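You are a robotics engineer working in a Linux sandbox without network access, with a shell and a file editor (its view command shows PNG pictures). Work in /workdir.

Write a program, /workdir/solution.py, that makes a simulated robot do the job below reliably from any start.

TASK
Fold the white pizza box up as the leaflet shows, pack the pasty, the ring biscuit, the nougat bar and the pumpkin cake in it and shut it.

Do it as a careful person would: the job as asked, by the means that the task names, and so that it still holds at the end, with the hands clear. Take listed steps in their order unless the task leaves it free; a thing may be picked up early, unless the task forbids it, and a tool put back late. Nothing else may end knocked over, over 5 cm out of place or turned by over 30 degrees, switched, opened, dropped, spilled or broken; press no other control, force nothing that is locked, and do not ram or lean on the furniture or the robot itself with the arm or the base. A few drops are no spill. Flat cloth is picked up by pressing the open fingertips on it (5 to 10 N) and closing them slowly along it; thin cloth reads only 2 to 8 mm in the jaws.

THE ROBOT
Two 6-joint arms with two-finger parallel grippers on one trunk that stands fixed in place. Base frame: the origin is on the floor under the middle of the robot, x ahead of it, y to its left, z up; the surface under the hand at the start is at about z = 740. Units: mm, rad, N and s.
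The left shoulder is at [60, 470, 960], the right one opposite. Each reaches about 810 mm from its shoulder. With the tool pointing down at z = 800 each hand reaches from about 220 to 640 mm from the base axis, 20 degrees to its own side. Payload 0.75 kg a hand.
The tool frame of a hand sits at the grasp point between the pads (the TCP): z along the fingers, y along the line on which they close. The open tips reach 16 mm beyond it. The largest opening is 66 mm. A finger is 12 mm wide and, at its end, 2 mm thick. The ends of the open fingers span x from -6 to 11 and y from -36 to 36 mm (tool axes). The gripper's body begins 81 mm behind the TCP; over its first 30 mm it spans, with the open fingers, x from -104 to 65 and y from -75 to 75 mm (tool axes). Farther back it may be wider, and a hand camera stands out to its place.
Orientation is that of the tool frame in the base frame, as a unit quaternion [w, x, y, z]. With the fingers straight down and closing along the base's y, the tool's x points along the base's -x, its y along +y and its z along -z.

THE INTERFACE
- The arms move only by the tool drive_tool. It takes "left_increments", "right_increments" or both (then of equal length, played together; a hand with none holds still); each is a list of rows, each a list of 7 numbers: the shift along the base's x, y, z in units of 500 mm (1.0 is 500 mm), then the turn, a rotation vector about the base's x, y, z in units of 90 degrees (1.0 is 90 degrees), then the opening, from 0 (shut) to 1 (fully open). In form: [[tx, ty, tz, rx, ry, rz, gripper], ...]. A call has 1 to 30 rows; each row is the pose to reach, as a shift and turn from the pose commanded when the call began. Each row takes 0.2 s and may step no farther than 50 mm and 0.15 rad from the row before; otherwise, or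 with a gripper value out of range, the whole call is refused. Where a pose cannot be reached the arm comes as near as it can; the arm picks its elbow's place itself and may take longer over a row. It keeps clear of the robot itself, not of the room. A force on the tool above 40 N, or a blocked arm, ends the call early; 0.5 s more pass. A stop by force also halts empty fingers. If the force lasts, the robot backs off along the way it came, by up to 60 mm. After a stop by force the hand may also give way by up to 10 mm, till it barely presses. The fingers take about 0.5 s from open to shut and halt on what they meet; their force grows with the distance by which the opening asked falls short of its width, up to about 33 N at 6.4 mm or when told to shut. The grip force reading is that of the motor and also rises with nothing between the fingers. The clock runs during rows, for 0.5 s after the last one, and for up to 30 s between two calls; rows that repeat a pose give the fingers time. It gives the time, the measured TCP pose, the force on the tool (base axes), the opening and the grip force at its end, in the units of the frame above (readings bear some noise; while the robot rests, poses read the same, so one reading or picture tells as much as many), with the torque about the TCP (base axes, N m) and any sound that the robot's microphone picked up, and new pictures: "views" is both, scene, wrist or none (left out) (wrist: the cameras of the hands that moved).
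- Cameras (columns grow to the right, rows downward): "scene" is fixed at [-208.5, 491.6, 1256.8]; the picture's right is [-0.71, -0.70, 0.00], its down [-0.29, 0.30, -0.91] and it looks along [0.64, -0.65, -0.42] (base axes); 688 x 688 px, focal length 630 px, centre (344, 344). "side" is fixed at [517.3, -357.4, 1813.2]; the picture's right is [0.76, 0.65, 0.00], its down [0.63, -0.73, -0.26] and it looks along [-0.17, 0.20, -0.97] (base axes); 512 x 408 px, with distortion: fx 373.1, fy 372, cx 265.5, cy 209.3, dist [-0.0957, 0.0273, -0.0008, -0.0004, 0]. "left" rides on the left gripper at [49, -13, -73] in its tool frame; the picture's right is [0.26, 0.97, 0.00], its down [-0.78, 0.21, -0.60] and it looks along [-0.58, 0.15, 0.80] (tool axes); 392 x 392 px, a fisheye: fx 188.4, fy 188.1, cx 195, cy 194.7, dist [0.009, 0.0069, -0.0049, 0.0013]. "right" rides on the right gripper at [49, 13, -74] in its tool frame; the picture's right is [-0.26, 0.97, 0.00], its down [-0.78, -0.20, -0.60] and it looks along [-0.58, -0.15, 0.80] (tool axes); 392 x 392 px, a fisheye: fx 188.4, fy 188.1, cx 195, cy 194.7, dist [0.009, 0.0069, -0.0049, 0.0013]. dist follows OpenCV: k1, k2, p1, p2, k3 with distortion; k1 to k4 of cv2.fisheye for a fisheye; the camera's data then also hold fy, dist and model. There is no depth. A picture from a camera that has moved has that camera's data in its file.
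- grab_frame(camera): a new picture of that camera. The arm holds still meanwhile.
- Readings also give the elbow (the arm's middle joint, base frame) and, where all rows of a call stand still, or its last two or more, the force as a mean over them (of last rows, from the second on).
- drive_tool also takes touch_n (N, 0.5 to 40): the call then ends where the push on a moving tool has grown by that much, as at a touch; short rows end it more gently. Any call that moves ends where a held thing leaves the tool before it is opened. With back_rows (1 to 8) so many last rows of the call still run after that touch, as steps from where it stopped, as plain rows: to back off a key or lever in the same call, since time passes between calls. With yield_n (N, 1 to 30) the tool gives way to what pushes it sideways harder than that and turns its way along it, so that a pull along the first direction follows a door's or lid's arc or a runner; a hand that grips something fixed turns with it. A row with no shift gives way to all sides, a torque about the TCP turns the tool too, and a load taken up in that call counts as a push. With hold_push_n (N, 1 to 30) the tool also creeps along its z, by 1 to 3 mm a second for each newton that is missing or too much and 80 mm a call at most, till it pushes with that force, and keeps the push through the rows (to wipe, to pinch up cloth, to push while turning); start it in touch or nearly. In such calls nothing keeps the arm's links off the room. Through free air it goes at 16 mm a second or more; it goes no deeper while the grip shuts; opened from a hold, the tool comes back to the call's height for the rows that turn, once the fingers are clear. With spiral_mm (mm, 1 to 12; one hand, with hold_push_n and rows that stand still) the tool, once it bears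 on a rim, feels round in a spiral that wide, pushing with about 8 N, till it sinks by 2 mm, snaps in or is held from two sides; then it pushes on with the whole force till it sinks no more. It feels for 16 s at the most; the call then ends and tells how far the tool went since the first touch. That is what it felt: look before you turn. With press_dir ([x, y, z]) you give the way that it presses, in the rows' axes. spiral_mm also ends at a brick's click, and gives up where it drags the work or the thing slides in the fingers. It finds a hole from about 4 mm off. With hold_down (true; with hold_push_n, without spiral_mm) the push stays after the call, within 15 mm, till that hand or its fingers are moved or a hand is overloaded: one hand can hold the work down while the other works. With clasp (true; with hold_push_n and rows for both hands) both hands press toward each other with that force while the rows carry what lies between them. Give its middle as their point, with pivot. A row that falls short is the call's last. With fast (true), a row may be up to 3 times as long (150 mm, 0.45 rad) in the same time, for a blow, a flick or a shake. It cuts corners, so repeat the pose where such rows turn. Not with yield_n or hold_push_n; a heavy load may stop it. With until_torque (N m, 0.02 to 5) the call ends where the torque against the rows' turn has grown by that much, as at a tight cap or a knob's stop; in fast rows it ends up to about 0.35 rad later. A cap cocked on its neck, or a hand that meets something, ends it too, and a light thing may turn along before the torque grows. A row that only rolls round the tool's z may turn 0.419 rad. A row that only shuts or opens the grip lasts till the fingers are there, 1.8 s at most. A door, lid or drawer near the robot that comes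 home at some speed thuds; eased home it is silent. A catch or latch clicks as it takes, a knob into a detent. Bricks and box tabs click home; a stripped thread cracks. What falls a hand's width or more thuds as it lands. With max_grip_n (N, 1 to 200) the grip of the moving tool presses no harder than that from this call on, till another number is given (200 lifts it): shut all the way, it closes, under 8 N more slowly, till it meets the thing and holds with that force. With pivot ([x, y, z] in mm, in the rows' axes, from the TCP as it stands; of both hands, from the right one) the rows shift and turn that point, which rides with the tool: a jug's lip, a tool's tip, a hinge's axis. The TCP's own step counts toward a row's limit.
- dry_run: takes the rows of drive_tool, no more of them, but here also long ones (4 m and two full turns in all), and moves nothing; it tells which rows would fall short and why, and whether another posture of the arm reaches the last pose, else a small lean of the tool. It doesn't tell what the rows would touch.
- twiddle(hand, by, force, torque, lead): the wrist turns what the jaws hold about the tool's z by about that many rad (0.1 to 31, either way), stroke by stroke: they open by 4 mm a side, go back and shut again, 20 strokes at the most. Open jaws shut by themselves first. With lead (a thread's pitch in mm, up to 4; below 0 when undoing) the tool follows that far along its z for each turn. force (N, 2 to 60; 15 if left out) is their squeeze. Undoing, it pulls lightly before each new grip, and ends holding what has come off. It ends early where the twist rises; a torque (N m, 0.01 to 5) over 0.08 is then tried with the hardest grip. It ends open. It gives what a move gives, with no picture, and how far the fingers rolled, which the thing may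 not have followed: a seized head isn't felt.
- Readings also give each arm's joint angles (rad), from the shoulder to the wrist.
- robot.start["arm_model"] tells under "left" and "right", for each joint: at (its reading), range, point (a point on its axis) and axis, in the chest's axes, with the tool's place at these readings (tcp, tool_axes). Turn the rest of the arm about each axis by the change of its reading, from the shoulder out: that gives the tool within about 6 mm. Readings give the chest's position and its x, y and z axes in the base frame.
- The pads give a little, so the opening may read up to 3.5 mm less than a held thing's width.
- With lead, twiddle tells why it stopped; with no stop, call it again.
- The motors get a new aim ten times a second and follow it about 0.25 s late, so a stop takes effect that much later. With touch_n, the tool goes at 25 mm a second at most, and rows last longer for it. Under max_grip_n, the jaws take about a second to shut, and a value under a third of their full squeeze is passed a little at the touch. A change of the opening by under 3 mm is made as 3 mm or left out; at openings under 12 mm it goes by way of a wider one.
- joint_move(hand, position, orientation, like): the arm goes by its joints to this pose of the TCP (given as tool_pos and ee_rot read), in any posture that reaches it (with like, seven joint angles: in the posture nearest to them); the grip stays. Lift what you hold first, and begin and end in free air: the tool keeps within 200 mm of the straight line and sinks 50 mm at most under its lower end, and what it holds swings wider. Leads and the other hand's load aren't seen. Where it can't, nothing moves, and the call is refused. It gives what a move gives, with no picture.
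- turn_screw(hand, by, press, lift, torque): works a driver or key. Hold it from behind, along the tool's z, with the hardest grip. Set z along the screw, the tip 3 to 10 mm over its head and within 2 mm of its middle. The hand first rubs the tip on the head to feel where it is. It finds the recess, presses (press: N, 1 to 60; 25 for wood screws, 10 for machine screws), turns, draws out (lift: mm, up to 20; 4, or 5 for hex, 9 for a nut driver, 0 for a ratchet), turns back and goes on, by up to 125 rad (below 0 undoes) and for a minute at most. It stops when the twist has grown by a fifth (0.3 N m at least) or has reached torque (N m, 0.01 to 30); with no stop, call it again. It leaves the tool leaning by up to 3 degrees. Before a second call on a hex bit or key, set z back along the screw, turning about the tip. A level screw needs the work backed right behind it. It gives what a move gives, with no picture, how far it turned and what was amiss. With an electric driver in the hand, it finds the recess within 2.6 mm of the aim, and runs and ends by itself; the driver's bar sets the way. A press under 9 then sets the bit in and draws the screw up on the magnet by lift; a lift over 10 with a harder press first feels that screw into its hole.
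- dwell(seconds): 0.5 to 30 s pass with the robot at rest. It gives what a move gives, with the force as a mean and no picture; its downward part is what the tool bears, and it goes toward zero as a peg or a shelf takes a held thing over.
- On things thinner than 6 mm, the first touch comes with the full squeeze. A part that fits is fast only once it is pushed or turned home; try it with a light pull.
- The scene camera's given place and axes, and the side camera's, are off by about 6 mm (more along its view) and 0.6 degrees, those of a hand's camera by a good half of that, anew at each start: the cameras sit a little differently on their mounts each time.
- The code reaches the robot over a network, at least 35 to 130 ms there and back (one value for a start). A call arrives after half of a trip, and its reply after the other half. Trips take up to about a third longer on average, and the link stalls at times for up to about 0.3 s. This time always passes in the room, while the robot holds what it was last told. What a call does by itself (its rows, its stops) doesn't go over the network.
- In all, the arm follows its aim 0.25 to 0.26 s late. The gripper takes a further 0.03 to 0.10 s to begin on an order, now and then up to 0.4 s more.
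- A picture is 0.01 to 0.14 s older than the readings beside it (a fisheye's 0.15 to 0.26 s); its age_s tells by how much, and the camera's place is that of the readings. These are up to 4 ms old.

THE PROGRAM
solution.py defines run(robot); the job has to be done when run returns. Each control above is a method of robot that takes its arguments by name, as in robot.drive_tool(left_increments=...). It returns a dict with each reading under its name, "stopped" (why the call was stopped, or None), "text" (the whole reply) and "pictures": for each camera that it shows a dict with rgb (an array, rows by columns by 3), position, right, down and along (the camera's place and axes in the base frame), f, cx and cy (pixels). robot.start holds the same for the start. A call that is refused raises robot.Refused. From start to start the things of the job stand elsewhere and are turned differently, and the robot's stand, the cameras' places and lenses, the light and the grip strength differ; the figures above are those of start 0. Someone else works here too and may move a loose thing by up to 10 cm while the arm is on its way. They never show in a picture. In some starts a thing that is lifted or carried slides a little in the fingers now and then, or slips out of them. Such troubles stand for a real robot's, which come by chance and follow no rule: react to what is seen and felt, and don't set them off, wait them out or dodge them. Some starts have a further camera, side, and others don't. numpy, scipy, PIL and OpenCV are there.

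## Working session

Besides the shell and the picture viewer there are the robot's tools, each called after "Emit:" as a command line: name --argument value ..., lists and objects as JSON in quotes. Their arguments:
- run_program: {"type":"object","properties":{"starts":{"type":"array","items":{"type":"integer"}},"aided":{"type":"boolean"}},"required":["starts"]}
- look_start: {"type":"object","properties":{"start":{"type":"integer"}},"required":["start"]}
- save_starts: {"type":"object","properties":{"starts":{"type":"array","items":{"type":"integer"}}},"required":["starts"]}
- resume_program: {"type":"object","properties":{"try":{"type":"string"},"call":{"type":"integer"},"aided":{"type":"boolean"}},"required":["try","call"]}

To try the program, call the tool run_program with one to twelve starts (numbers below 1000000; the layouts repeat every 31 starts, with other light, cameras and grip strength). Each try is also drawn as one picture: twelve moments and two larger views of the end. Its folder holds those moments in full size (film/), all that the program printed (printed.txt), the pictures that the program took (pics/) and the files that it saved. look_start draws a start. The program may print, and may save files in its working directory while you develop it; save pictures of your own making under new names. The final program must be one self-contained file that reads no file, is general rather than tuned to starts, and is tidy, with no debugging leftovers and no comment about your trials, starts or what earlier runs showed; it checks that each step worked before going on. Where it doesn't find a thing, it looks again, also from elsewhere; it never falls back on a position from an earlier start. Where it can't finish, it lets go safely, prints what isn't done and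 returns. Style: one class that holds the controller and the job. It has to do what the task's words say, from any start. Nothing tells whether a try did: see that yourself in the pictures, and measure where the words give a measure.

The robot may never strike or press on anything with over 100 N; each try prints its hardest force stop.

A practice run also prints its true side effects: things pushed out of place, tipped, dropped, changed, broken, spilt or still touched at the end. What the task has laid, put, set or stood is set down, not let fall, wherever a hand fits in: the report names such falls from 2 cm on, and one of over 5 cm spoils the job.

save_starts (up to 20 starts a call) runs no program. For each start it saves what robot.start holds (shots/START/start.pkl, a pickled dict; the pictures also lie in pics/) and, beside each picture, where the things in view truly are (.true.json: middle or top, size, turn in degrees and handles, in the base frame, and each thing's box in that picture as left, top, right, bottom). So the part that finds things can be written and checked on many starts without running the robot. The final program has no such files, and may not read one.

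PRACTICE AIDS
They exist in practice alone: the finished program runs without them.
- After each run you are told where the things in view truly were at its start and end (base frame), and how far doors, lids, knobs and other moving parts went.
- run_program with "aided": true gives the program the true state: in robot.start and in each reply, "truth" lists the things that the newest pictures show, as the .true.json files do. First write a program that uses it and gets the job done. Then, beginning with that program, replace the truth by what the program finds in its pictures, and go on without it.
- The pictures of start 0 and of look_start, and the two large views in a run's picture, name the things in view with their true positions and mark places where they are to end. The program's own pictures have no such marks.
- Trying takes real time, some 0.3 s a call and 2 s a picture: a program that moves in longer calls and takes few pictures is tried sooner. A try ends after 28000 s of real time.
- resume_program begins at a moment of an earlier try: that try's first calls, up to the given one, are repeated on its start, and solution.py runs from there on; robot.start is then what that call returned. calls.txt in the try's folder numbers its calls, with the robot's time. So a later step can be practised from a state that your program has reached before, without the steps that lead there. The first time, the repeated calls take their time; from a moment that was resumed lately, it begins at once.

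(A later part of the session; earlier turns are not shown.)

```bash
cd /workdir; cat dev/p_geo.py
```

```text
"""Folds the pizza box, packs the four foods in it and shuts it.

Units are mm, N and s; angles of panels and of the hand's lean are in degrees. Poses are 4 x 4 matrices.
The box frame has its origin under the middle of the base, x toward the left side and y toward the front wall.
"""
import re

import cv2
import numpy as np
from scipy.ndimage import map_coordinates
from scipy.optimize import least_squares
from scipy.spatial.transform import Rotation

rad, deg, norm = np.radians, np.degrees, np.linalg.norm
TABLE = 740.0
DOWN = np.diag([-1.0, 1.0, -1.0])


# ---------------------------------------------------------------- geometry

def rx(a):
    return np.array([[1, 0, 0], [0, np.cos(a), -np.sin(a)], [0, np.sin(a), np.cos(a)]])


def ry(a):
    return np.array([[np.cos(a), 0, np.sin(a)], [0, 1, 0], [-np.sin(a), 0, np.cos(a)]])


def rz(a):
    return np.array([[np.cos(a), -np.sin(a), 0], [np.sin(a), np.cos(a), 0], [0, 0, 1]])


def rexp(vector):
    return cv2.Rodrigues(np.array(vector, float))[0]


def rlog(R):
    return Rotation.from_matrix(R).as_rotvec()


def pose(R=np.eye(3), p=(0, 0, 0)):
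    T = np.eye(4)
    T[:3, :3], T[:3, 3] = R, p
    return T


def planar(x, y, angle, z=0.0):
    return pose(rz(rad(angle)), [x, y, z])


def heading(T):
    return deg(np.arctan2(T[1, 0], T[0, 0]))


def twist(x):
    """The pose of a shift x[:3] and a turn x[3:6]."""
    return pose(rexp(x[3:6]), x[:3])


def untwist(T):
    return np.r_[T[:3, 3], rlog(T[:3, :3])]


def inv(T):
    return pose(T[:3, :3].T, -T[:3, :3].T @ T[:3, 3])


def apply(T, points):
    return np.asarray(points, float) @ T[:3, :3].T + T[:3, 3]


def unit(v):
    return np.asarray(v, float) / (norm(v, axis=-1, keepdims=True) + 1e-12)


def lifted(points, z):
    points = np.asarray(points, float)
    return np.concatenate([points, np.full(points.shape[:-1] + (1,), z)], -1)


def apart(A, B):
    """Distance and angle (rad) between two poses."""
    return norm(A[:3, 3] - B[:3, 3]), norm(rlog(B[:3, :3] @ A[:3, :3].T))


def blend(A, B, s):
    return pose(rexp(rlog(B[:3, :3] @ A[:3, :3].T) * s) @ A[:3, :3], A[:3, 3] + (B[:3, 3] - A[:3, 3]) * s)


def between(A, B, step, turn):
    """Poses from A (left out) to B in steps no longer than step and turn (rad)."""
    d, a = apart(A, B)
    n = int(max(d / step, a / turn)) + 1
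    return [blend(A, B, i / n) for i in range(1, n + 1)]


# ---------------------------------------------------------------- arms

SIGN = {'left': -1, 'right': 1}
SHOULDER = {'left': np.array([60, 470, 960.0]), 'right': np.array([60, -470, 960.0])}
UPPER_ARM, FOREARM, HAND = np.array([59.55, 0, 300]), 300.0, 199.7
LIMITS = np.array([[-3.054, 3.054], [-1.815, 1.2217], [0.035, 3.106], [-3.054, 3.054], [-1.832, 2.199],
                   [-3.054, 3.054]])
BAND = np.array([3.5, 9.5, 9, 4, 5.5, 3]) * 1e-3      # rad by which friction makes each joint trail
SAG = np.array([0, 55, 23, 80, 85, 0]) * 1e-3         # rad of sag for each metre of the hand's lever
STIFFNESS = np.array([150, 210, 210, 100, 150, 100.0])  # N m / rad
# Spread of an arm's unknown errors: joint zeros, place of its base, place of its camera.
ARM_SPREAD = np.r_[[0.04] * 6, [3.0] * 3, [0.006] * 3, [3.5] * 3, [0.007] * 3]
TIP = np.array([2.5, 0, 16])                          # between the fingertips, in the tool frame
OPEN = 66.0
PRESS = 20.0                                          # N with which a fingertip holds the card down
# Corners of a finger in the tool frame, y counted outward from its pad's end.
FINGER = np.array([[x, y, z] for xs, ys, z in (((-2, 7), (0, 2), 16), ((-27, 27), (5, 24), -41),
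                                               ((-27, 27), (5, 40), -70)) for x in xs for y in ys], float)


def chain(hand, q):
    """Tool pose, and a point on and the direction of each joint's axis."""
    s = SIGN[hand]
    R1 = rz(s * q[0])
    R2 = R1 @ ry(q[1])
    R3 = R2 @ ry(q[2])
    R4 = R3 @ rz(s * q[3])
    R5 = R4 @ ry(q[4])
    elbow = SHOULDER[hand] + R2 @ UPPER_ARM
    wrist = elbow + R3[:, 2] * FOREARM
    points = np.array([SHOULDER[hand], SHOULDER[hand], elbow, wrist, wrist, wrist])
    axes = np.array([s * R1[:, 2], R1[:, 1], R1[:, 1], s * R3[:, 2], R4[:, 1], s * R5[:, 2]])
    return pose(R5 @ rz(s * q[5]), wrist + R5[:, 2] * HAND), points, axes


def forward(hand, q):
    return chain(hand, q)[0]


def jacobian(hand, q):
    T, points, axes = chain(hand, q)
    return np.cross(axes, T[:3, 3] - points).T


def levers(hand, q):
    """The lever (m) of the hand's weight about each joint."""
    T, points, axes = chain(hand, q)
    return (np.cross((T[:3, 3] + points[3]) / 2 - points, [0, 0, -1]) * axes).sum(1) / 1000


def inverse(hand, T):
    """Joint angles with the elbow up, or None where the pose is too far."""
    s = SIGN[hand]
    w = T[:3, 3] - T[:3, 2] * HAND - SHOULDER[hand]
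    d, upper, bend = norm(w), norm(UPPER_ARM), np.arctan2(UPPER_ARM[0], UPPER_ARM[2])
    if not 150 < d < upper + FOREARM:
        return None
    azimuth = np.arctan2(w[1], w[0])
    q1 = np.arctan2(np.hypot(w[0], w[1]), w[2]) - np.arccos((upper**2 + d**2 - FOREARM**2) / (2 * upper * d)) - bend
    q2 = np.pi - np.arccos((upper**2 + FOREARM**2 - d**2) / (2 * FOREARM * upper)) + bend
    M = (rz(azimuth) @ ry(q1 + q2)).T @ T[:3, :3]
    return np.array([s * azimuth, q1, q2, s * np.arctan2(M[1, 2], M[0, 2]), np.arccos(np.clip(M[2, 2], -1, 1)),
                     s * np.arctan2(M[2, 1], -M[2, 0])])


def true_tool(hand, q, errors):
    return pose(rexp(errors[9:12]), errors[6:9]) @ forward(hand, q + errors[:6])


# ---------------------------------------------------------------- the blank

def mirrored(outline):
    return [(-u, v) for u, v in outline][::-1]


HALF_WIDTH, HALF_LENGTH, WALL, CARD = 91.3, 95.6, 50.8, 2.0
SIDE = [(HALF_WIDTH, -92.8), (142.1, -92.8), (142.1, 92.8), (HALF_WIDTH, 92.8)]
FRONT_EAR = [(94, 92.8), (140.6, 92.8), (140.6, 132.5), (129.5, 153.2), (94, 153.2)]
BACK_EAR = [(94, -92.8), (94, -149.2), (129.5, -149.2), (140.6, -128.5), (140.6, -92.8)]
TABBED_EDGE = [(85.8, 201.4), (69, 201.4), (67, 203.7), (34, 203.7), (32, 201.4)]
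WING = [(87.1, -151), (87.1, -322.5), (131, -305), (131, -197.4), (124.5, -183.5), (115, -169.5), (103, -157.5)]
# Each panel of the flat blank: parent, a point on its crease, the crease's direction, outline (anticlockwise).
PANELS = {
    'base': (None, (0, 0), (1, 0), [(-HALF_WIDTH, -HALF_LENGTH), (HALF_WIDTH, -HALF_LENGTH),
                                    (HALF_WIDTH, HALF_LENGTH), (-HALF_WIDTH, HALF_LENGTH)]),
    'left side': ('base', (HALF_WIDTH, 0), (0, -1), SIDE),
    'right side': ('base', (-HALF_WIDTH, 0), (0, 1), mirrored(SIDE)),
    'left front ear': ('left side', (117, 92.8), (1, 0), FRONT_EAR),
    'right front ear': ('right side', (-117, 92.8), (1, 0), mirrored(FRONT_EAR)),
    'left back ear': ('left side', (117, -92.8), (-1, 0), BACK_EAR),
    'right back ear': ('right side', (-117, -92.8), (-1, 0), mirrored(BACK_EAR)),
    'front wall': ('base', (0, HALF_LENGTH), (1, 0),
                   [(-92.3, HALF_LENGTH), (92.3, HALF_LENGTH), (92.3, 146.3), (-92.3, 146.3)]),
    'wall top': ('front wall', (0, 146.3), (1, 0), [(-89.4, 146.3), (89.4, 146.3), (89.4, 152), (-89.4, 152)]),
    'inner wall': ('wall top', (0, 152), (1, 0), [(-89.4, 152), (89.4, 152)] + TABBED_EDGE + mirrored(TABBED_EDGE)),
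    'back wall': ('base', (0, -HALF_LENGTH), (-1, 0),
                  [(-92.3, -146.3), (92.3, -146.3), (92.3, -HALF_LENGTH), (-92.3, -HALF_LENGTH)]),
    'lid': ('back wall', (0, -146.3), (-1, 0), [(-87.1, -329), (87.1, -329), (87.1, -146.3), (-87.1, -146.3)]),
    'left lid wing': ('lid', (87.1, -237), (0, -1), WING),
    'right lid wing': ('lid', (-87.1, -237), (0, 1), mirrored(WING)),
    'lid flap': ('lid', (0, -329), (-1, 0), [(-71.6, -371), (71.6, -371), (83, -329), (-83, -329)]),
}


def panel_poses(angles):
    """Where each panel goes from its place in the flat blank, for these angles of the creases."""
    poses = {'base': np.eye(4)}
    for name, (parent, point, axis, _) in PANELS.items():
        if parent:
            R, p = rexp(lifted(axis, 0) * rad(angles.get(name, 0.0))), lifted(point, CARD / 2)
            poses[name] = poses[parent] @ pose(R, p - R @ p)
    return poses


def crease(name):
    """The frame of a panel's crease in the flat blank: x runs out along the panel, z up."""
    _, point, axis, _ = PANELS[name]
    return planar(*point, deg(np.arctan2(axis[0], -axis[1])))


def astride(x, y, z, lean, opening, turn, tilt=0.0):
    """Tool pose in a crease's frame with the inner fingertip at x, y, z and the other one outward of it.

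    lean tips the hand inward, tilt along the crease; turn (1 or -1) picks the way round.
    """
    R = rx(-rad(tilt)) @ ry(-rad(lean)) @ rz(rad(90 * turn)) @ DOWN
    return pose(R, np.array([x, y, z]) - R @ (TIP + [0, turn * opening / 2, 0]))


def springback(peak):
    """The angle at which a crease rests after it was bent so far."""
    return max(0.595 * (peak - 14.5), 0.0)


def pushing_gap(length, inside, angle, lean):
    """The opening at which the outer finger holds a panel at an angle, the inner one being so far inside its crease."""
    x, z = rz(-rad(lean))[:2, :2] @ [inside + length * np.cos(rad(angle)), length * np.sin(rad(angle))]
    return max(x - z * np.tan(rad(6)), (inside * np.sin(rad(angle)) + CARD / 2) / np.sin(rad(angle - lean)))


def along_outline(outline, step):
    """Points along a polygon, with its direction at each."""
    corners = np.array(outline, float)
    points, directions = [], []
    for a, b in zip(corners, np.roll(corners, -1, 0)):
        n = max(int(norm(b - a) / step), 1)
        points += [a + (b - a) * (i + 0.5) / n for i in range(n)]
        directions += [unit(b - a)] * n
    return np.array(points), np.array(directions)


def dense(outline):
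    corners = np.array(outline, float)
    return np.vstack([np.linspace(a, b, 8, endpoint=False) for a, b in zip(corners, np.roll(corners, -1, 0))])


RIMS = [along_outline(panel[3], 5.0) for panel in PANELS.values()]
RIM_PANEL = np.concatenate([[i] * len(points) for i, (points, _) in enumerate(RIMS)])
RIM_POINT, RIM_DIRECTION = (np.vstack(part) for part in zip(*RIMS))
FACES = {name: lifted(dense(panel[3]), CARD / 2) for name, panel in PANELS.items()}


# ---------------------------------------------------------------- pictures

def camera_pose(picture):
    u, _, v = np.linalg.svd(np.array([picture['right'], picture['down'], picture['along']], float).T)
    return pose(u @ v, picture['position'])


def project(picture, X):
    """Pixels of points given in the camera's frame."""
    if picture.get('model') == 'fisheye':
        k = picture['dist']
        r = np.hypot(X[..., 0], X[..., 1]) + 1e-9
        t = np.minimum(np.arctan2(r, X[..., 2]), 1.5)
        scale = t * np.polyval([k[3], k[2], k[1], k[0], 1], t * t) / r
        x, y = X[..., 0] * scale, X[..., 1] * scale
    else:
        z = np.maximum(X[..., 2], 1.0)
        x, y = X[..., 0] / z, X[..., 1] / z
        if picture.get('model'):
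            k1, k2, p1, p2, k3 = picture['dist']
            r2 = np.minimum(x * x + y * y, 1.5)
            scale = np.polyval([k3, k2, k1, 1], r2)
            x, y = (x * scale + 2 * p1 * x * y + p2 * (r2 + 2 * x * x),
                    y * scale + p1 * (r2 + 2 * y * y) + 2 * p2 * x * y)
    return np.stack([picture['f'] * x + picture['cx'], picture.get('fy', picture['f']) * y + picture['cy']], -1)


def in_view(picture, px, margin=6):
    rows, columns = picture['rgb'].shape[:2]
    ok = (px > margin).all(-1) & (px[..., 0] < columns - 1 - margin) & (px[..., 1] < rows - 1 - margin)
    if 'clear' in picture:
        ok &= map_coordinates(picture['clear'], [px[..., 1], px[..., 0]], order=0) > 0
    return ok


def clear_part(picture, tool, gap):
    """The part of a hand camera's picture that its own gripper doesn't hide; tool is in the camera's frame."""
    clear = np.zeros(picture['rgb'].shape[:2], np.uint8)
    cv2.circle(clear, (int(picture['cx']), int(picture['cy'])), 203, 1, -1)
    for side in (1, -1):
        corners = FINGER * [1, side, 1] + [0, side * gap / 2, 0]
        edges = np.linspace(corners[:-4], corners[4:], 5).reshape(-1, 3)
        cv2.fillConvexPoly(clear, cv2.convexHull(np.int32(project(picture, apply(tool, edges)))), 0)
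    rail = project(picture, apply(tool, [[0, y, -66] for y in np.linspace(-110, 110, 23)]))
    cv2.fillPoly(clear, [np.int32(np.vstack([rail, [[rail[-1, 0], 999], [rail[0, 0], 999]]]))], 0)
    return cv2.erode(clear, np.ones((7, 7), np.uint8))


def sample(image, px):
    return map_coordinates(image, [px[..., 1], px[..., 0]], order=1, mode='nearest')


def channels(picture):
    """Red, green and blue, lightly smoothed."""
    return np.moveaxis(cv2.GaussianBlur(picture['rgb'].astype(np.float32), (0, 0), 0.7), 2, 0)


def top_view(picture, camera, frame, xs, ys):
    """The picture laid on the x-y plane of a frame (rows follow ys), and where it shows that plane."""
    px = project(picture, apply(inv(camera) @ frame, lifted(np.dstack(np.meshgrid(xs, ys)), 0))).astype(np.float32)
    image = cv2.remap(picture['rgb'].astype(np.float32), px[..., 0], px[..., 1], cv2.INTER_LINEAR)
    return image, in_view(picture, px)


def box_mask(picture, T, angles, zoom=2):
    """The box's silhouette, T being its pose in the camera's frame."""
    mask = np.zeros(np.array(picture['rgb'].shape[:2]) * zoom, np.uint8)
    for name, P in panel_poses(angles).items():
        px = (project(picture, apply(T @ P, FACES[name])) + 0.5) * zoom - 0.5
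        cv2.fillPoly(mask, [np.int32(np.clip(px, -9000, 9000) * 8)], 1, shift=3)
    return mask


def rim_points(T, angles, panel, points):
    P = T @ np.array(list(panel_poses(angles).values()))
    return np.einsum('nij,nj->ni', P[panel, :3, :3], points) + P[panel, :3, 3]


def silhouette(picture, T, angles):
    """Points of the panels' rims that lie on the silhouette: panel, place in the blank, pixel, outward normal."""
    eyes = np.array([inv(T @ P)[2, 3] for P in panel_poses(angles).values()])
    points = np.c_[RIM_POINT, np.where(eyes[RIM_PANEL] > 1, CARD - 0.3, 0.3)]
    seen = rim_points(T, angles, RIM_PANEL, points)
    px = project(picture, seen)
    ahead = project(picture, rim_points(T, angles, RIM_PANEL, points + lifted(RIM_DIRECTION, 0))) - px
    normal = unit(np.c_[ahead[:, 1], -ahead[:, 0]])
    mask = box_mask(picture, T, angles).astype(np.float32)
    cover = sample(mask, (px[:, None] + normal[:, None] * np.array([-6, -4, -2, 2, 4, 6])[:, None] + 0.25) * 2)
    before, behind = cover[:, :3].mean(1), cover[:, 3:].mean(1)
    normal *= np.sign(before - behind)[:, None]
    spaced = np.diff(np.floor(np.cumsum(norm(ahead, axis=1)) * 2), prepend=-1) > 0
    steep = unit(seen) @ T[:3, 2] < -0.36
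    ok = (np.abs(before - behind) > 0.9) & in_view(picture, px) & spaced & steep
    return RIM_PANEL[ok], points[ok], px[ok], normal[ok]


def card_edges(red, blue, px, normal, reach):
    """Along each normal, the offset of the clearest step from white card to table, and whether there is one."""
    s = np.arange(-reach - 4, reach + 4.01, 0.5)
    line = px[:, None] + normal[:, None] * s[None, :, None]
    r, b = sample(red, line), sample(blue, line)
    whiteness = b / (r + 8)
    fall = b[:, 2:-6] - b[:, 6:-2]
    likely = (r[:, 8:] > 0.4 * r[:, :-8]) & (r[:, 8:] > 50) & (whiteness[:, :-8] > whiteness[:, 8:] + 0.06)
    score = fall * likely * (1 - 0.3 * np.abs(s[4:-4]) / reach)
    rows, best = np.arange(len(px))[:, None], 4 + np.argmax(score[:, 4:-4], 1)[:, None]
    near = np.arange(-3, 4)
    weight = np.maximum(fall[rows, best + near] - 0.4 * fall[rows, best], 0)
    offset = s[best[:, 0] + 4] + (weight * near * 0.5).sum(1) / (weight.sum(1) + 1e-6)
    return offset, score[rows, best][:, 0] > 14


def fit_outline(picture, place, spread, reaches):
    """Fits the box's silhouette to a picture.

    place(x) gives the box's pose in the camera's frame and its angles; x starts at zero, with this spread.
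    Returns x, its information matrix, the number of points that lie on an edge, and their share of all.
    """
    red, _, blue = channels(picture)
    spread = np.r_[spread, 0.4]                       # the last one: pixels by which glare widens the card
    x, information, hits, share = np.zeros(len(spread)), np.eye(len(spread)), 0, 0.0
    for reach in reaches:
        panel, points, px, normal = silhouette(picture, *place(x[:-1] * spread[:-1]))
        if len(px) < 20:
            break
        offset, found = card_edges(red, blue, px, normal, reach)
        target, tried = px + normal * offset[:, None], len(px)
        found &= in_view(picture, target)
        panel, points, target, normal = panel[found], points[found], target[found], normal[found]

        def misses(y):
            at = project(picture, rim_points(*place(y[:-1] * spread[:-1]), panel, points))
            return ((at - target) * normal).sum(1) + y[-1] * spread[-1]

        miss = misses(x)
        J = np.array([misses(x + 0.02 * e) - miss for e in np.eye(len(x))]).T / 0.02
        step = np.zeros(len(x))
        for scale in np.maximum(reach * np.array([0.6, 0.4, 0.25, 0.17, 0.17, 0.17]), 0.5):
            weight = 1 / (1 + ((miss + J @ step) / scale) ** 2) / (0.6 + scale) ** 2
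            information = J.T @ (J * weight[:, None])
            step = np.linalg.solve(information + np.eye(len(x)), -J.T @ (miss * weight) - x)
        x = x + step
        hits = int((np.abs(miss + J @ step) < 1).sum())
        share = hits / tried
    covariance = np.linalg.inv(information + np.diag([1e-6] * (len(x) - 1) + [1])) * np.outer(spread, spread)
    return x[:-1] * spread[:-1], covariance[:-1, :-1], hits, share


def box_candidates(picture, camera, angles, count=4):
    """Places on the table where the picture looks most like the box, best first."""
    cell = 8.0
    xs, ys = np.arange(-150, 1150, cell), np.arange(-1000, 600, cell)
    image, seen = top_view(picture, camera, planar(0, 0, 0, TABLE), xs, ys)
    seen &= image[..., 0] > 70
    if seen.sum() < 500:
        return []
    whiteness = image[..., 2] / (image[..., 0] + 8)
    low, high = np.percentile(whiteness[seen], [25, 95])
    card = (np.clip(3 * (2 * whiteness - low - high) / (high - low + 0.05), -1, 1) * seen).astype(np.float32)
    shapes = [apply(P, FACES[name])[:, :2] for name, P in panel_poses(angles).items()]
    size, found = 53, []
    for angle in range(-60, 61, 4):
        inside = np.zeros((2 * size + 1,) * 2, np.uint8)
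        for shape in shapes:
            cv2.fillPoly(inside, [np.int32((shape @ rz(rad(angle))[:2, :2].T / cell + size) * 8)], 1, shift=3)
        around = cv2.dilate(inside, np.ones((9, 9), np.uint8)) - inside
        score = cv2.filter2D(card, -1, np.float32(inside / inside.sum() - around / around.sum()),
                             borderType=cv2.BORDER_CONSTANT)
        row, column = np.unravel_index(np.argmax(score), score.shape)
        found.append((score[row, column], planar(xs[column], ys[row], angle, TABLE)))
    best = []
    for _, B in sorted(found, key=lambda item: -item[0]):
        if all(apart(B, other)[0] > 40 or apart(B, other)[1] > 0.12 for other in best):
            best.append(B)
    return best[:count]
```

```bash
cd /workdir; cat dev/p_ctl.py; cat dev/p_job.py
```

```text
class Trouble(Exception):
    """A step can't be done or didn't work."""


class Packer:
    """Controls both arms and does the job."""

    def __init__(self, robot):
        self.robot = robot
        self.now = {}                                     # the latest readings
        self.note(robot.start)
        self.errors = {hand: np.zeros(18) for hand in SIGN}
        self.mount = {hand: inv(self.read(hand)) @ camera_pose(robot.start['pictures'][hand]) for hand in SIGN}
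        self.command = {hand: self.read(hand) for hand in SIGN}
        self.aim = {hand: self.read(hand) for hand in SIGN}
        self.opening = {hand: OPEN for hand in SIGN}
        self.drift = {hand: np.zeros(6) for hand in SIGN}  # which way each joint went last, -1 to 1
        self.bias = {hand: np.zeros(6) for hand in SIGN}
        self.unsure = set(SIGN)                           # hands whose commanded pose is known only roughly
        self.box = None
        self.angles = {}

    # ------------------------------------------------------------ moving the arms

    def note(self, reply):
        self.now.update({key: value for key, value in reply.items() if key != 'pictures'})

    def call(self, control, **arguments):
        reply = getattr(self.robot, control)(**arguments)
        self.note(reply)
        return reply

    def read(self, hand):
        w, x, y, z = self.now[hand + '_ee_rot']
        return pose(Rotation.from_quat([x, y, z, w]).as_matrix(), self.now[hand + '_tool_pos'])

    def gap(self, hand):
        return self.now[hand + '_finger_gap']

    def joints(self, hand):
        """The joint readings, refined by the finer reading of the tool's position."""
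        q = np.delete(self.now[hand + '_joint angles'], 2)
        J, miss = jacobian(hand, q), self.now[hand + '_tool_pos'] - forward(hand, q)[:3, 3]
        return q + J.T @ np.linalg.solve(J @ J.T + 400 * np.eye(3), miss)

    def tool(self, hand):
        return true_tool(hand, self.joints(hand), self.errors[hand])

    def camera(self, hand):
        return self.tool(hand) @ self.mount[hand] @ twist(self.errors[hand][12:])

    def reach(self, hand, T):
        """Joint readings at which the tool truly is at T, or None."""
        errors = self.errors[hand]
        q = inverse(hand, inv(twist(errors[6:12])) @ T)
        if q is None:
            return None
        q -= errors[:6]
        return q if ((q > LIMITS[:, 0] + 0.05) & (q < LIMITS[:, 1] - 0.05)).all() and q[2] > 0.35 else None

    def solve(self, hand, T):
        q = self.reach(hand, T)
        if q is None:
            raise Trouble(f'the {hand} hand can not reach {T[:3, 3].round()}')
        return q

    def strain(self, hand, path):
        """How far the wrist has to roll for a path; infinite where the arm can't follow it."""
        qs = [self.reach(hand, T) for T in path]
        if any(q is None for q in qs) or np.ptp([q[5] for q in qs]) > 3.3:
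            return np.inf
        return max(abs(q[5]) for q in qs)

    def synchronise(self, hand):
        """Rises a little by a joint move, after which the commanded pose is known exactly."""
        T = planar(0, 0, 0, 10) @ self.read(hand)
        x, y, z, w = Rotation.from_matrix(T[:3, :3]).as_quat()
        self.call('joint_move', hand=hand, position=T[:3, 3].tolist(), orientation=[w, x, y, z],
                  like=list(self.now[hand + '_joint angles']))
        self.command[hand] = T
        self.aim[hand] = self.tool(hand)
        self.unsure.discard(hand)

    def drive(self, hand, commands, openings, **options):
        """Sends commanded poses as rows. Returns why it was stopped, or None.

        Card sliding out of the fingers stops a call too, but is no reason to give up the move.
        """
        rows, last = [], self.command[hand]
        for T, opening in zip(commands, openings):
            rows += [(step, opening) for step in between(last, T, 45, 0.14)]
            last = T
        while rows:
            start, part = self.command[hand], rows[:30]
            increments = [[*((T[:3, 3] - start[:3, 3]) / 500), *(rlog(T[:3, :3] @ start[:3, :3].T) / (np.pi / 2)),
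                           float(np.clip(opening / OPEN, 0, 1))] for T, opening in part]
            stopped = self.call('drive_tool', **{hand + '_increments': increments}, **options)['stopped']
            if not stopped:
                (self.command[hand], self.opening[hand]), rows = part[-1], rows[30:]
                continue
            row, named = re.search(r'row (\d+)', stopped), re.search(r'(left|right) hand', stopped)
            done = min(int(row[1]), len(part)) if row else len(part)
            self.command[hand], self.opening[hand] = part[done - 1]
            for other in [named[1]] if named else SIGN:
                self.command[other] = forward(other, self.joints(other) - SAG * levers(other, self.joints(other)))
                self.unsure.add(other)
            if 'left the tool' not in stopped:
                return stopped
            last = rows[min(done, len(rows) - 1)]
            rows = [(T, last[1]) for T in between(self.command[hand], last[0], 45, 0.14)] + rows[done + 1:]
        return None

    def follow(self, hand, path, openings=None, press=None, onward=False, learn=False, **options):
        """Takes the tool along true poses, making up for the joints' sag and friction.

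        press is the downward force for each pose (or one for all); onward starts from the last aim instead of
        from where the tool is; learn corrects later moves by how this one ended.
        """
        openings = [self.opening[hand]] * len(path) if openings is None else list(openings)
        previous = self.solve(hand, self.aim[hand]) if onward else self.joints(hand)
        commands, run = [], np.zeros(6)
        for T, force in zip(path, np.broadcast_to(0 if press is None else press, len(path))):
            q = self.solve(hand, T)
            step, previous = q - previous, q
            self.drift[hand] = np.clip(self.drift[hand] + step / 0.0012, -1, 1)
            run = np.where(run * step < 0, 0, run) + step
            lever = levers(hand, q)
            band = (BAND + [0, 0.023 * lever[1], 0, 0, 0, 0]) * (1 if press is None else 0.7)
            aim = q - SAG * lever + self.bias[hand] - jacobian(hand, q)[2] * force / 1000 / STIFFNESS
            commands.append(forward(hand, aim + band * self.drift[hand]))
        self.aim[hand] = path[-1]
        if press is None:
            self.drift[hand] *= 0.3
            commands += [commands[-1], forward(hand, aim + band * self.drift[hand])]
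            openings += openings[-1:] * 2
        stopped = self.drive(hand, commands, openings, **options)
        if learn and not stopped:
            self.bias[hand] += np.clip(q - self.joints(hand), -0.01, 0.01) * 0.6 * (np.abs(run) > 0.002)
        return stopped

    def line(self, hand, T, opening=None, step=25, hold=0, **options):
        start = self.aim[hand] if options.get('onward') else self.tool(hand)
        path = between(start, T, step, 0.09) + [T] * hold
        return self.follow(hand, path, None if opening is None else [opening] * len(path), **options)

    def settle(self, hand, T, tolerance=1.0):
        for _ in range(3):
            if norm((self.tool(hand) - T)[:2, 3]) > tolerance:
                self.follow(hand, [T], learn=True)

    def travel(self, hand, T, opening=None, over=100):
        """Goes to T, crossing at least so high above the table."""
        here = self.tool(hand)
        opening = self.opening[hand] if opening is None else opening
        if norm((T - here)[:2, 3]) < 60 and apart(here, T)[1] < 0.6:
            stopped = self.line(hand, T, opening)
        else:
            first, last = here.copy(), T.copy()
            first[2, 3], last[2, 3] = max(here[2, 3], TABLE + over), max(T[2, 3], TABLE + over)
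            q0 = self.reach(hand, first)
            q0, q1 = self.joints(hand) if q0 is None else q0, self.solve(hand, last)
            n = int(max(apart(first, last)[0] / 35, np.abs(q1 - q0).max() / 0.12)) + 1
            path = []
            for s in np.linspace(0, 1, n + 1):
                F = true_tool(hand, q0 + (q1 - q0) * s, self.errors[hand])
                level = planar(0, 0, 0, first[2, 3] + (last - first)[2, 3] * s - F[2, 3]) @ F
                path.append(F if self.reach(hand, level) is None else level)
            path = [blend(here, path[0], 0.5)] + path + [blend(last, T, 0.5), T]
            stopped = self.follow(hand, path, [self.opening[hand]] * 2 + [opening] * (len(path) - 2))
        if stopped or apart(self.tool(hand), T)[0] > 15:
            self.synchronise(hand)
            raise Trouble(f'the {hand} hand was held up on its way')

    def park(self, hand):
        self.travel(hand, pose(DOWN, [330, -350 * SIGN[hand], TABLE + 230]), over=160)

    # ------------------------------------------------------------ working at a crease

    def best_turn(self, hand, paths):
        """Which of two ways round (1 or -1) suits the wrist for paths(turn)."""
        strain, turn = min((self.strain(hand, paths(turn)), turn) for turn in (1, -1))
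        if not np.isfinite(strain):
            raise Trouble(f'the {hand} hand can not reach its work')
        return turn

    def land(self, hand, at, opening, force, high=75):
        """Sets a fingertip down and presses it on; at(height) gives the poses."""
        self.travel(hand, at(high), opening)
        self.line(hand, at(7), opening, step=18, learn=True)
        self.settle(hand, at(6))
        self.follow(hand, [at(z) for z in (3, 0, -1.5, -1.5, 0, 0)], press=np.array([0, 0, 0, 0, 0.6, 1]) * force)

    def leave(self, hand, at, high=75):
        self.follow(hand, [at(2), at(4), at(6)] + between(at(6), at(high), 25, 0.1))
        if hand in self.unsure:
            self.synchronise(hand)

    def work(self, hand, at, way, force, grip=15):
        """Goes through (lean, opening) pairs with one fingertip pressed on; at(lean, opening) gives the poses."""
        steps = [way[0]]
        for a, b in zip(way, way[1:]):
            n = int(max(abs(a[0] - b[0]) / 5, abs(a[1] - b[1]) / 4 - 0.3)) + 1
            steps += list(np.linspace(a, b, n + 1)[1:])
        path = [at(*step) for step in steps[1:] + steps[-1:]]
        self.follow(hand, path, [step[1] for step in steps], press=force, max_grip_n=grip)

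    def insist(self, hand, path, openings, force):
        """Follows a path against a resistance, aiming beyond it by what the soft joints give."""
        beyond = np.zeros(3)
        for T, opening in zip(path, openings):
            self.line(hand, pose(p=beyond) @ T, opening, step=5, hold=1, press=force, onward=True)
            beyond = np.clip(beyond + 0.8 * (T - self.tool(hand))[:3, 3], -22, 22)

    def straddle(self, name, inside, y, turn):
        """Poses with one fingertip on the card so far inside a crease, by lean, opening and height."""
        frame = self.box @ crease(name)
        return lambda lean, opening, z=0: frame @ astride(-inside, y, CARD + z, lean, opening, turn)

    def stroke(self, name, at, length, inside, squeeze, peak):
        """Pinches a low panel's edge against the pressed fingertip and rolls the hand, which bends the crease."""
        hand, first, rest = 'right', -1.9, rad(self.angles[name])
        flat = rest < rad(4)
        height, out = length * np.sin(rest), length * np.cos(rest)
        width = inside + out + height * np.tan(rad(first - 6))
        self.follow(hand, [at(first, width)] * 6, [width - (7 if flat else 3)] * 6, press=PRESS, onward=True,
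                    max_grip_n=10 if flat else squeeze)
        self.tell(f'close {width:.1f}', hand, name)
        gap = max(self.gap(hand), width - (4 if flat else 1))
        inside = max(inside + gap + 0.7 - width, 2)
        ahead = 0 if flat else np.arctan2(height, inside + out) - rad(first)

        def span(lean):
            a = ahead + rad(lean)
            return (inside * np.cos(a) + np.sqrt(length**2 - (inside * np.sin(a)) ** 2)) * np.cos(ahead)

        top = min(48, deg(np.arctan2(length * np.sin(rad(peak)), inside + length * np.cos(rad(peak))) - ahead) - 6)
        parts = [(np.linspace(first, top, 17)[1:], squeeze)]
        if flat:
            parts = [(first + np.cumsum([0.4, 0.4, 0.5, 0.5, 0.7, 0.9, 1.1, 1.3, 1.5, 1.5, 1.5, 1.7, 2]), 10),
                     (np.arange(14, 49, 2.0), squeeze)]
        for leans, grip in parts:
            widths = gap + span(leans) - span(first)
            self.follow(hand, [at(*step) for step in zip(leans, widths)], [widths[-1] - (6 if flat else 4)] * len(leans),
                        press=PRESS, onward=True, max_grip_n=grip)
            self.tell(f'roll {leans[-1]:.0f} {widths[-1]:.1f}', hand, name)
            if self.gap(hand) < widths[-1] - 4.5:
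                break
        self.work(hand, at, [(leans[-1], self.gap(hand)), (max(leans[-1] - 14, 0), min(self.gap(hand) + 9, OPEN)),
                             (-1, OPEN)], PRESS)

    def sweep(self, name, at, length, inside, peak, hold):
        """Closes the outer finger under a half-raised panel and leans over with it, up to an angle."""
        hand, way = 'right', [(-1, OPEN)]
        for angle in np.linspace(self.angles[name], peak, 8):
            lean = np.clip(angle - 65, -1, 50)
            way.append((lean, min(pushing_gap(length, inside, angle, lean), OPEN)))
        self.work(hand, at, way, PRESS, grip=10)
        if hold:
            self.call('dwell', seconds=hold)
        self.tell(f'swept {way[-1][1]:.1f}', hand, name)
        lean, gap = way[-1]
        self.work(hand, at, [way[-1], (max(lean - 8, -1), min(gap + 18, OPEN)), (-1, OPEN)], PRESS)

    def fold(self, name, length, peak, hold=0, y=0):
        """Bends a panel up from the table and on to a peak angle, from which it springs back."""
        hand, squeeze, before = 'right', 4, -90
        turn = self.best_turn(hand, lambda turn: [self.straddle(name, 12, y, turn)(lean, 50) for lean in (-2, 25, 52)])
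        for count in range(10):
            self.locate(hand)
            rest = self.angles[name]
            if rest > springback(peak) - 3:
                return
            squeeze, before = squeeze + (rest < before + 3), rest
            inside = min(62 - length * np.cos(rad(rest)), 45)
            at = self.straddle(name, inside, y, turn)
            self.land(hand, lambda z: at(-1.9, OPEN, z), OPEN, PRESS, 45 if count else 75)
            self.tell(f'down {inside:.1f} rest {rest:.0f}', hand, name)
            if rest < 34:
                self.stroke(name, at, length, inside, squeeze, peak)
            else:
                self.sweep(name, at, length, inside, min(peak, 115 + inside), hold if peak < 115 + inside else 0)
            self.leave(hand, lambda z: at(-1, OPEN, z), 45 if rest < 34 else 75)
        raise Trouble(f'the {name} does not come up')

    def nudge(self, name):
        """Pushes a side wall upright again."""
        hand = 'right'
        self.locate(hand)
        turn = self.best_turn(hand, lambda turn: [self.straddle(name, 32, 0, turn)(lean, 50) for lean in (-2, 30)])
        at = self.straddle(name, 32, 0, turn)
        self.land(hand, lambda z: at(-1, OPEN, z), OPEN, PRESS)
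        self.sweep(name, at, WALL, 32, 97, 2)
        self.leave(hand, lambda z: at(-1, OPEN, z))

    def drag(self, target):
        """Slides the box to a place on the table with both fingertips pressed on its base."""
        hand = 'right'

        def at(box, turn, z=0):
            return box @ planar(0, -35, 90) @ astride(-30, 0, CARD + z, 0, 60, turn)

        boxes = between(self.box, target, 14, 0.04) + [target]
        turn = self.best_turn(hand, lambda turn: [at(box, turn) for box in [self.box] + boxes])
        self.land(hand, lambda z: at(self.box, turn, z), 60, 12)
        self.follow(hand, [at(box, turn) for box in boxes], press=12)
        self.leave(hand, lambda z: at(target, turn, z))
        self.box = target

    def fold_ear(self, name):
        """Swings an ear in with one fingertip, turning about the other, which is pressed on the wall beside it."""
        hand, su, sv = 'right', 1 if 'left' in name else -1, 1 if 'front' in name else -1
        way = np.array([(-5, 66), (-20, 48), (-12, 24), (30, 14), (70, 22), (74, 45), (72, 64)])
        self.locate(hand)

        def at(swing, opening, z=0, turn=None):
            frame = planar(su * (37.3 + 0.25 * max(z - 6, 0)), sv * 132.8, 90 - su * (90 + sv * swing))
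            return self.box @ frame @ astride(0, 0, CARD + z, 3.5, opening, turn or chosen)

        chosen = self.best_turn(hand, lambda turn: [at(*step, turn=turn) for step in way])
        self.land(hand, lambda z: at(*way[0], z), OPEN, 16)
        self.tell('ear down', hand, 'front wall')
        self.work(hand, at, way, 16, grip=20)
        self.call('dwell', seconds=4)
        self.tell('ear peak', hand, 'front wall')
        self.work(hand, at, [way[-1], (60, 12)], 16, grip=20)
        self.leave(hand, lambda z: at(60, 12, z))
```

```bash
cd /workdir; cat dev/p_see.py; cat dev/har.py; cat solution.py
```

```text
    # ------------------------------------------------------------ calibrating

    def picture(self, name):
        """A new picture of a camera, and where that camera is."""
        return self.view(name, self.call('grab_frame', camera=name)['pictures'][name])

    def view(self, name, picture):
        if name not in SIGN:
            return picture, camera_pose(picture)
        return dict(picture, clear=clear_part(picture, inv(self.mount[name]), self.gap(name))), self.camera(name)

    def fit_freely(self, picture, camera, box):
        """The box's pose in the camera's frame, trusting neither: pose, covariance, hits, share."""
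        start = inv(camera) @ box
        x, _, _, _ = fit_outline(picture, lambda x: (twist(x[:6]) @ start @ planar(*x[6:]), self.angles),
                                 [8] * 3 + [0.04] * 3 + [20, 20, 4], (22, 15, 10, 6))
        start = twist(x[:6]) @ start @ planar(*x[6:])
        x, covariance, hits, share = fit_outline(picture, lambda x: (twist(x) @ start, self.angles),
                                                 [10] * 3 + [0.04] * 3, (4, 3, 3))
        return twist(x) @ start, covariance, hits, share

    def search_box(self, views):
        """Finds the box anywhere on the table, roughly. Returns whether it did."""
        best = (0, None)
        for picture, camera in views:
            for box in box_candidates(picture, camera, self.angles, 3):
                T, _, hits, share = self.fit_freely(picture, camera, box)
                found = camera @ T
                if share > 0.45 and hits > best[0] and found[2, 2] > 0.98 and abs(found[2, 3] - TABLE) < 45:
                    best = (hits, planar(*found[:2, 3], heading(found), TABLE))
        if best[0] > 80:
            self.box = best[1]
        return best[0] > 80

    def adjust(self, sights):
        """Fits the arms' errors and the box's place to sights of the box. Returns each sight's misfit."""
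        hands = sorted({sight[0] for sight in sights})
        whiten = [np.linalg.inv(np.linalg.cholesky(covariance + np.diag([0.4] * 3 + [0.0015] * 3) ** 2))
                  for _, _, _, covariance in sights]

        def residuals(x):
            box = planar(*x[:3], TABLE)
            errors = dict(zip(hands, x[3:].reshape(-1, 18) * ARM_SPREAD))
            parts = []
            for (hand, q, T, _), W in zip(sights, whiten):
                camera = true_tool(hand, q, errors[hand]) @ self.mount[hand] @ twist(errors[hand][12:])
                parts.append(W @ untwist(T @ inv(box) @ camera))
            return np.concatenate(parts + [x[3:]])

        x = np.concatenate([self.box[:2, 3], [heading(self.box)]] + [self.errors[hand] / ARM_SPREAD for hand in hands])
        fit = least_squares(residuals, x, loss='soft_l1', f_scale=2.0, max_nfev=30)
        self.box = planar(*fit.x[:3], TABLE)
        self.errors.update(zip(hands, fit.x[3:].reshape(-1, 18) * ARM_SPREAD))
        return norm(fit.fun[:6 * len(sights)].reshape(-1, 6), axis=1)

    def viewpoints(self, hand):
        """Varied tool poses from which a hand's camera sees the blank."""
        if hand == 'right':
            anchor = self.box
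            plan = [(0, -60, 210, 0, 0, 0), (0, 40, 150, -45, 0, 25), (-20, 60, 170, -90, -25, 0),
                    (0, -40, 130, -90, 28, 0), (0, -150, 150, -110, 0, -20), (-40, -260, 140, 20, 0, 0),
                    (0, -250, 150, 90, -15, -20), (-20, -120, 130, 90, 28, 0), (0, -30, 140, 100, -28, 0),
                    (0, 20, 140, 140, 0, -25), (-30, -80, 130, 170, 0, 0), (-60, -30, 130, 0, -10, -30)]
        else:
            front = apply(self.box, [0, 120, 0])
            anchor = planar(np.clip(front[0] - 40, 300, 420), max(front[1] + 40, 20), 0, TABLE)
            plan = [(0, 80, 230, -90, 0, 0), (-40, 0, 150, -60, 0, 10), (0, -60, 130, -20, -10, 25),
                    (40, -70, 150, -130, -25, 25), (0, -40, 130, -90, 10, 30), (100, 60, 190, -110, -20, 10),
                    (-40, 120, 180, -75, 10, -10), (-20, -80, 140, -160, -10, 30)]
        for x, y, height, turn, lean_x, lean_y in plan:
            R = rexp(rad([-lean_y, lean_x, 0])) @ rz(rad(turn)) @ DOWN
            p = apply(anchor, [x, y, height])
            p[0] = max(p[0], 290 - min(lean_x, 0) * 1.5)
            for _ in range(8):
                if self.reach(hand, pose(R, p)) is not None:
                    yield pose(R, p)
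                    break
                p[:2] += 15 * unit((SHOULDER[hand] - p)[:2])

    def calibrate(self):
        """Learns from pictures of the flat blank how the hands truly stand against their readings."""
        views = [self.view(name, picture) for name, picture in self.robot.start['pictures'].items()]
        for hand in SIGN:
            self.synchronise(hand)
        self.park('left')
        if not self.search_box(views):
            self.find_box()
        for _ in range(3):
            sights = []
            for hand in ('right', 'left'):
                for T in list(self.viewpoints(hand)):
                    self.travel(hand, T)
                    picture, camera = self.picture(hand)
                    seen, covariance, hits, share = self.fit_freely(picture, camera, self.box)
                    if hits > 50 and share > 0.5:
                        sights.append((hand, self.joints(hand), seen, covariance))
                        misfit = self.adjust(sights)
                self.park(hand)
            good = [sight[0] for sight, miss in zip(sights, misfit) if miss < 6] if sights else []
            if good.count('right') >= 9 and good.count('left') >= 5:
                self.adjust([sight for sight, miss in zip(sights, misfit) if miss < 6])
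                return
            self.errors = {hand: np.zeros(18) for hand in SIGN}
            self.find_box()
        raise Trouble('the pictures of the blank do not agree')

    def find_box(self):
        """Looks for the box all over the table, from several places."""
        for y in (-300, -120, -450):
            self.travel('right', pose(DOWN, [340, y, TABLE + 260]), over=160)
            if self.search_box([self.picture(name) for name in self.robot.start['pictures'] if name != 'left']):
                return
        raise Trouble('the box is not to be seen')
"""dev harness round packer.Packer"""
from packer import *
import packer,pickle,time,traceback,base
np.set_printoptions(precision=1,suppress=True,linewidth=200)
OUTF=None
def say(*a):
    global OUTF
    if OUTF is None: OUTF=open('out.txt','w')
    print(*a,file=OUTF,flush=True)
SHORT={'left side':'Ls','right side':'Rs','left front ear':'Lf','right front ear':'Rf','left back ear':'Lb','right back ear':'Rb','front wall':'F','wall top':'A','inner wall':'B','back wall':'K','lid':'L','left lid wing':'Lw','right lid wing':'Rw','lid flap':'P'}
class Dev(Packer):
    show=()
    def __init__(s,robot,state=None):
        Dev.last=s;s.truth={};s.n=0;s.log=[];s.states={}
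        if state:
            s.robot=robot;s.now={};s.unsure=set();s.__dict__.update(pickle.load(open(f'/workdir/runs/{state[0]}/states.pkl','rb'))[state[1]]);s.note(robot.start)
        else: super().__init__(robot)
    def note(s,r):
        super().note(r)
        for t in r.get('truth',[]): s.truth[t['name']]=t
    def call(s,control,**k):
        r=super().call(control,**k);s.n+=1
        if r.get('stopped'): say('STOP',s.n,r['stopped'][:200])
        for l in r.get('text','').split('\n'):
            if 'short' in l or 'reach' in l or 'sound' in l or 'hear' in l or 'microphone' in l: say('TEXT',s.n,l[:200])
        return r
    def picture(s,name):
        p,c=super().picture(name)
        s.log.append(dict(name=name,p=p,cam=c,n=s.n,q={h:s.joints(h) for h in SIGN},tool={h:s.tool(h) for h in SIGN},gap={h:s.gap(h) for h in SIGN},truth=dict(s.truth),box=s.box,angles=dict(s.angles)));return p,c
    def mark(s,tag):
        s.states[s.n]=pickle.loads(pickle.dumps({k:v for k,v in s.__dict__.items() if k not in('robot','log','states','show')}));say('MARK',tag,s.n,'t',s.now['t'])
    def tangles(s): return {n[16:]:t['now'] for n,t in s.truth.items() if 'now' in t}
    def tbox(s): return base.true_box(s.truth)
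    def st(s,tag,hand='right',K=np.eye(4),flip=None):
        if 'white pizza box' not in s.truth: return say(tag,s.gap(hand),s.now[hand+'_force'])
        b=s.tbox();A=s.tangles();T=inv(b@K)@s.tool(hand);g=s.gap(hand);a,c=sorted([apply(T,TIP+[0,k*g/2,0]) for k in(1,-1)],key=lambda p:p[0])
        say(tag,a,c,'g',g,s.now[hand+'_grip_force'],'F',np.round(s.now[hand+'_force']),' '.join(f'{v}{A.get(k,0):.0f}' for k,v in SHORT.items() if v in s.show),'box',b[:2,3],round(heading(b)))
    def locate(s,*a,**k): s.box=s.tbox();s.angles.update(s.tangles())
    def tell(s,tag,hand,name): s.st(tag,hand,crease(name))
    def save(s): pickle.dump(s.log,open('log.pkl','wb'));pickle.dump(s.states,open('states.pkl','wb'))
def main(f):
    def run(robot):
        try: f(robot)
        except Exception: say(traceback.format_exc()[-600:])
        finally: Dev.last.save()
    return run
def adopt(robot,state):
    """a Dev from a state of the old framework (start 1, true gauge)"""
    import ctl
    c=Dev(robot,('036_start1',48));G=c.tbox0=base.true_box(pickle.load(open('/workdir/runs/036_start1/states.pkl','rb'))[48]['truth'])@inv(c.box)
    d=pickle.load(open(f'/workdir/runs/{state[0]}/states.pkl','rb'))[state[1]]
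    c.truth=d['truth'];c.now.update(d['r']);c.note(robot.start);c.n=d['n']
    for h in SIGN: c.errors[h][6:12]=untwist(G@twist(c.errors[h][6:12]))
    c.command['right']=d['cmd']['right'];c.opening['right']=d['g']['right'];c.aim['right']=c.tool('right');c.bias['right']=d['bias']['right']
    c.synchronise('left');c.box=c.tbox();return c
import sys; sys.path.insert(0,'/workdir/dev')
from har import *
@main
def run(robot):
    c=Dev(robot,('036_start1',48));h='right';c.show=('Lf','Rf','Lb','Rb','Ls','Rs')
    G=c.tbox()@inv(c.box)
    for k in SIGN: c.errors[k][6:12]=untwist(G@twist(c.errors[k][6:12]))
    c.locate();c.drag(planar(400,-215,0,TABLE));c.mark('moved')
    c.fold('left side',WALL,153,6);c.mark('L');c.fold('right side',WALL,158,6);c.mark('R')
    for n in('left front ear','right front ear','left back ear','right back ear'): c.fold_ear(n);c.tell('ear',h,'front wall')
    c.mark('ears');c.nudge('left side');c.nudge('right side');c.tell('end',h,'front wall');c.mark('nudged')
```

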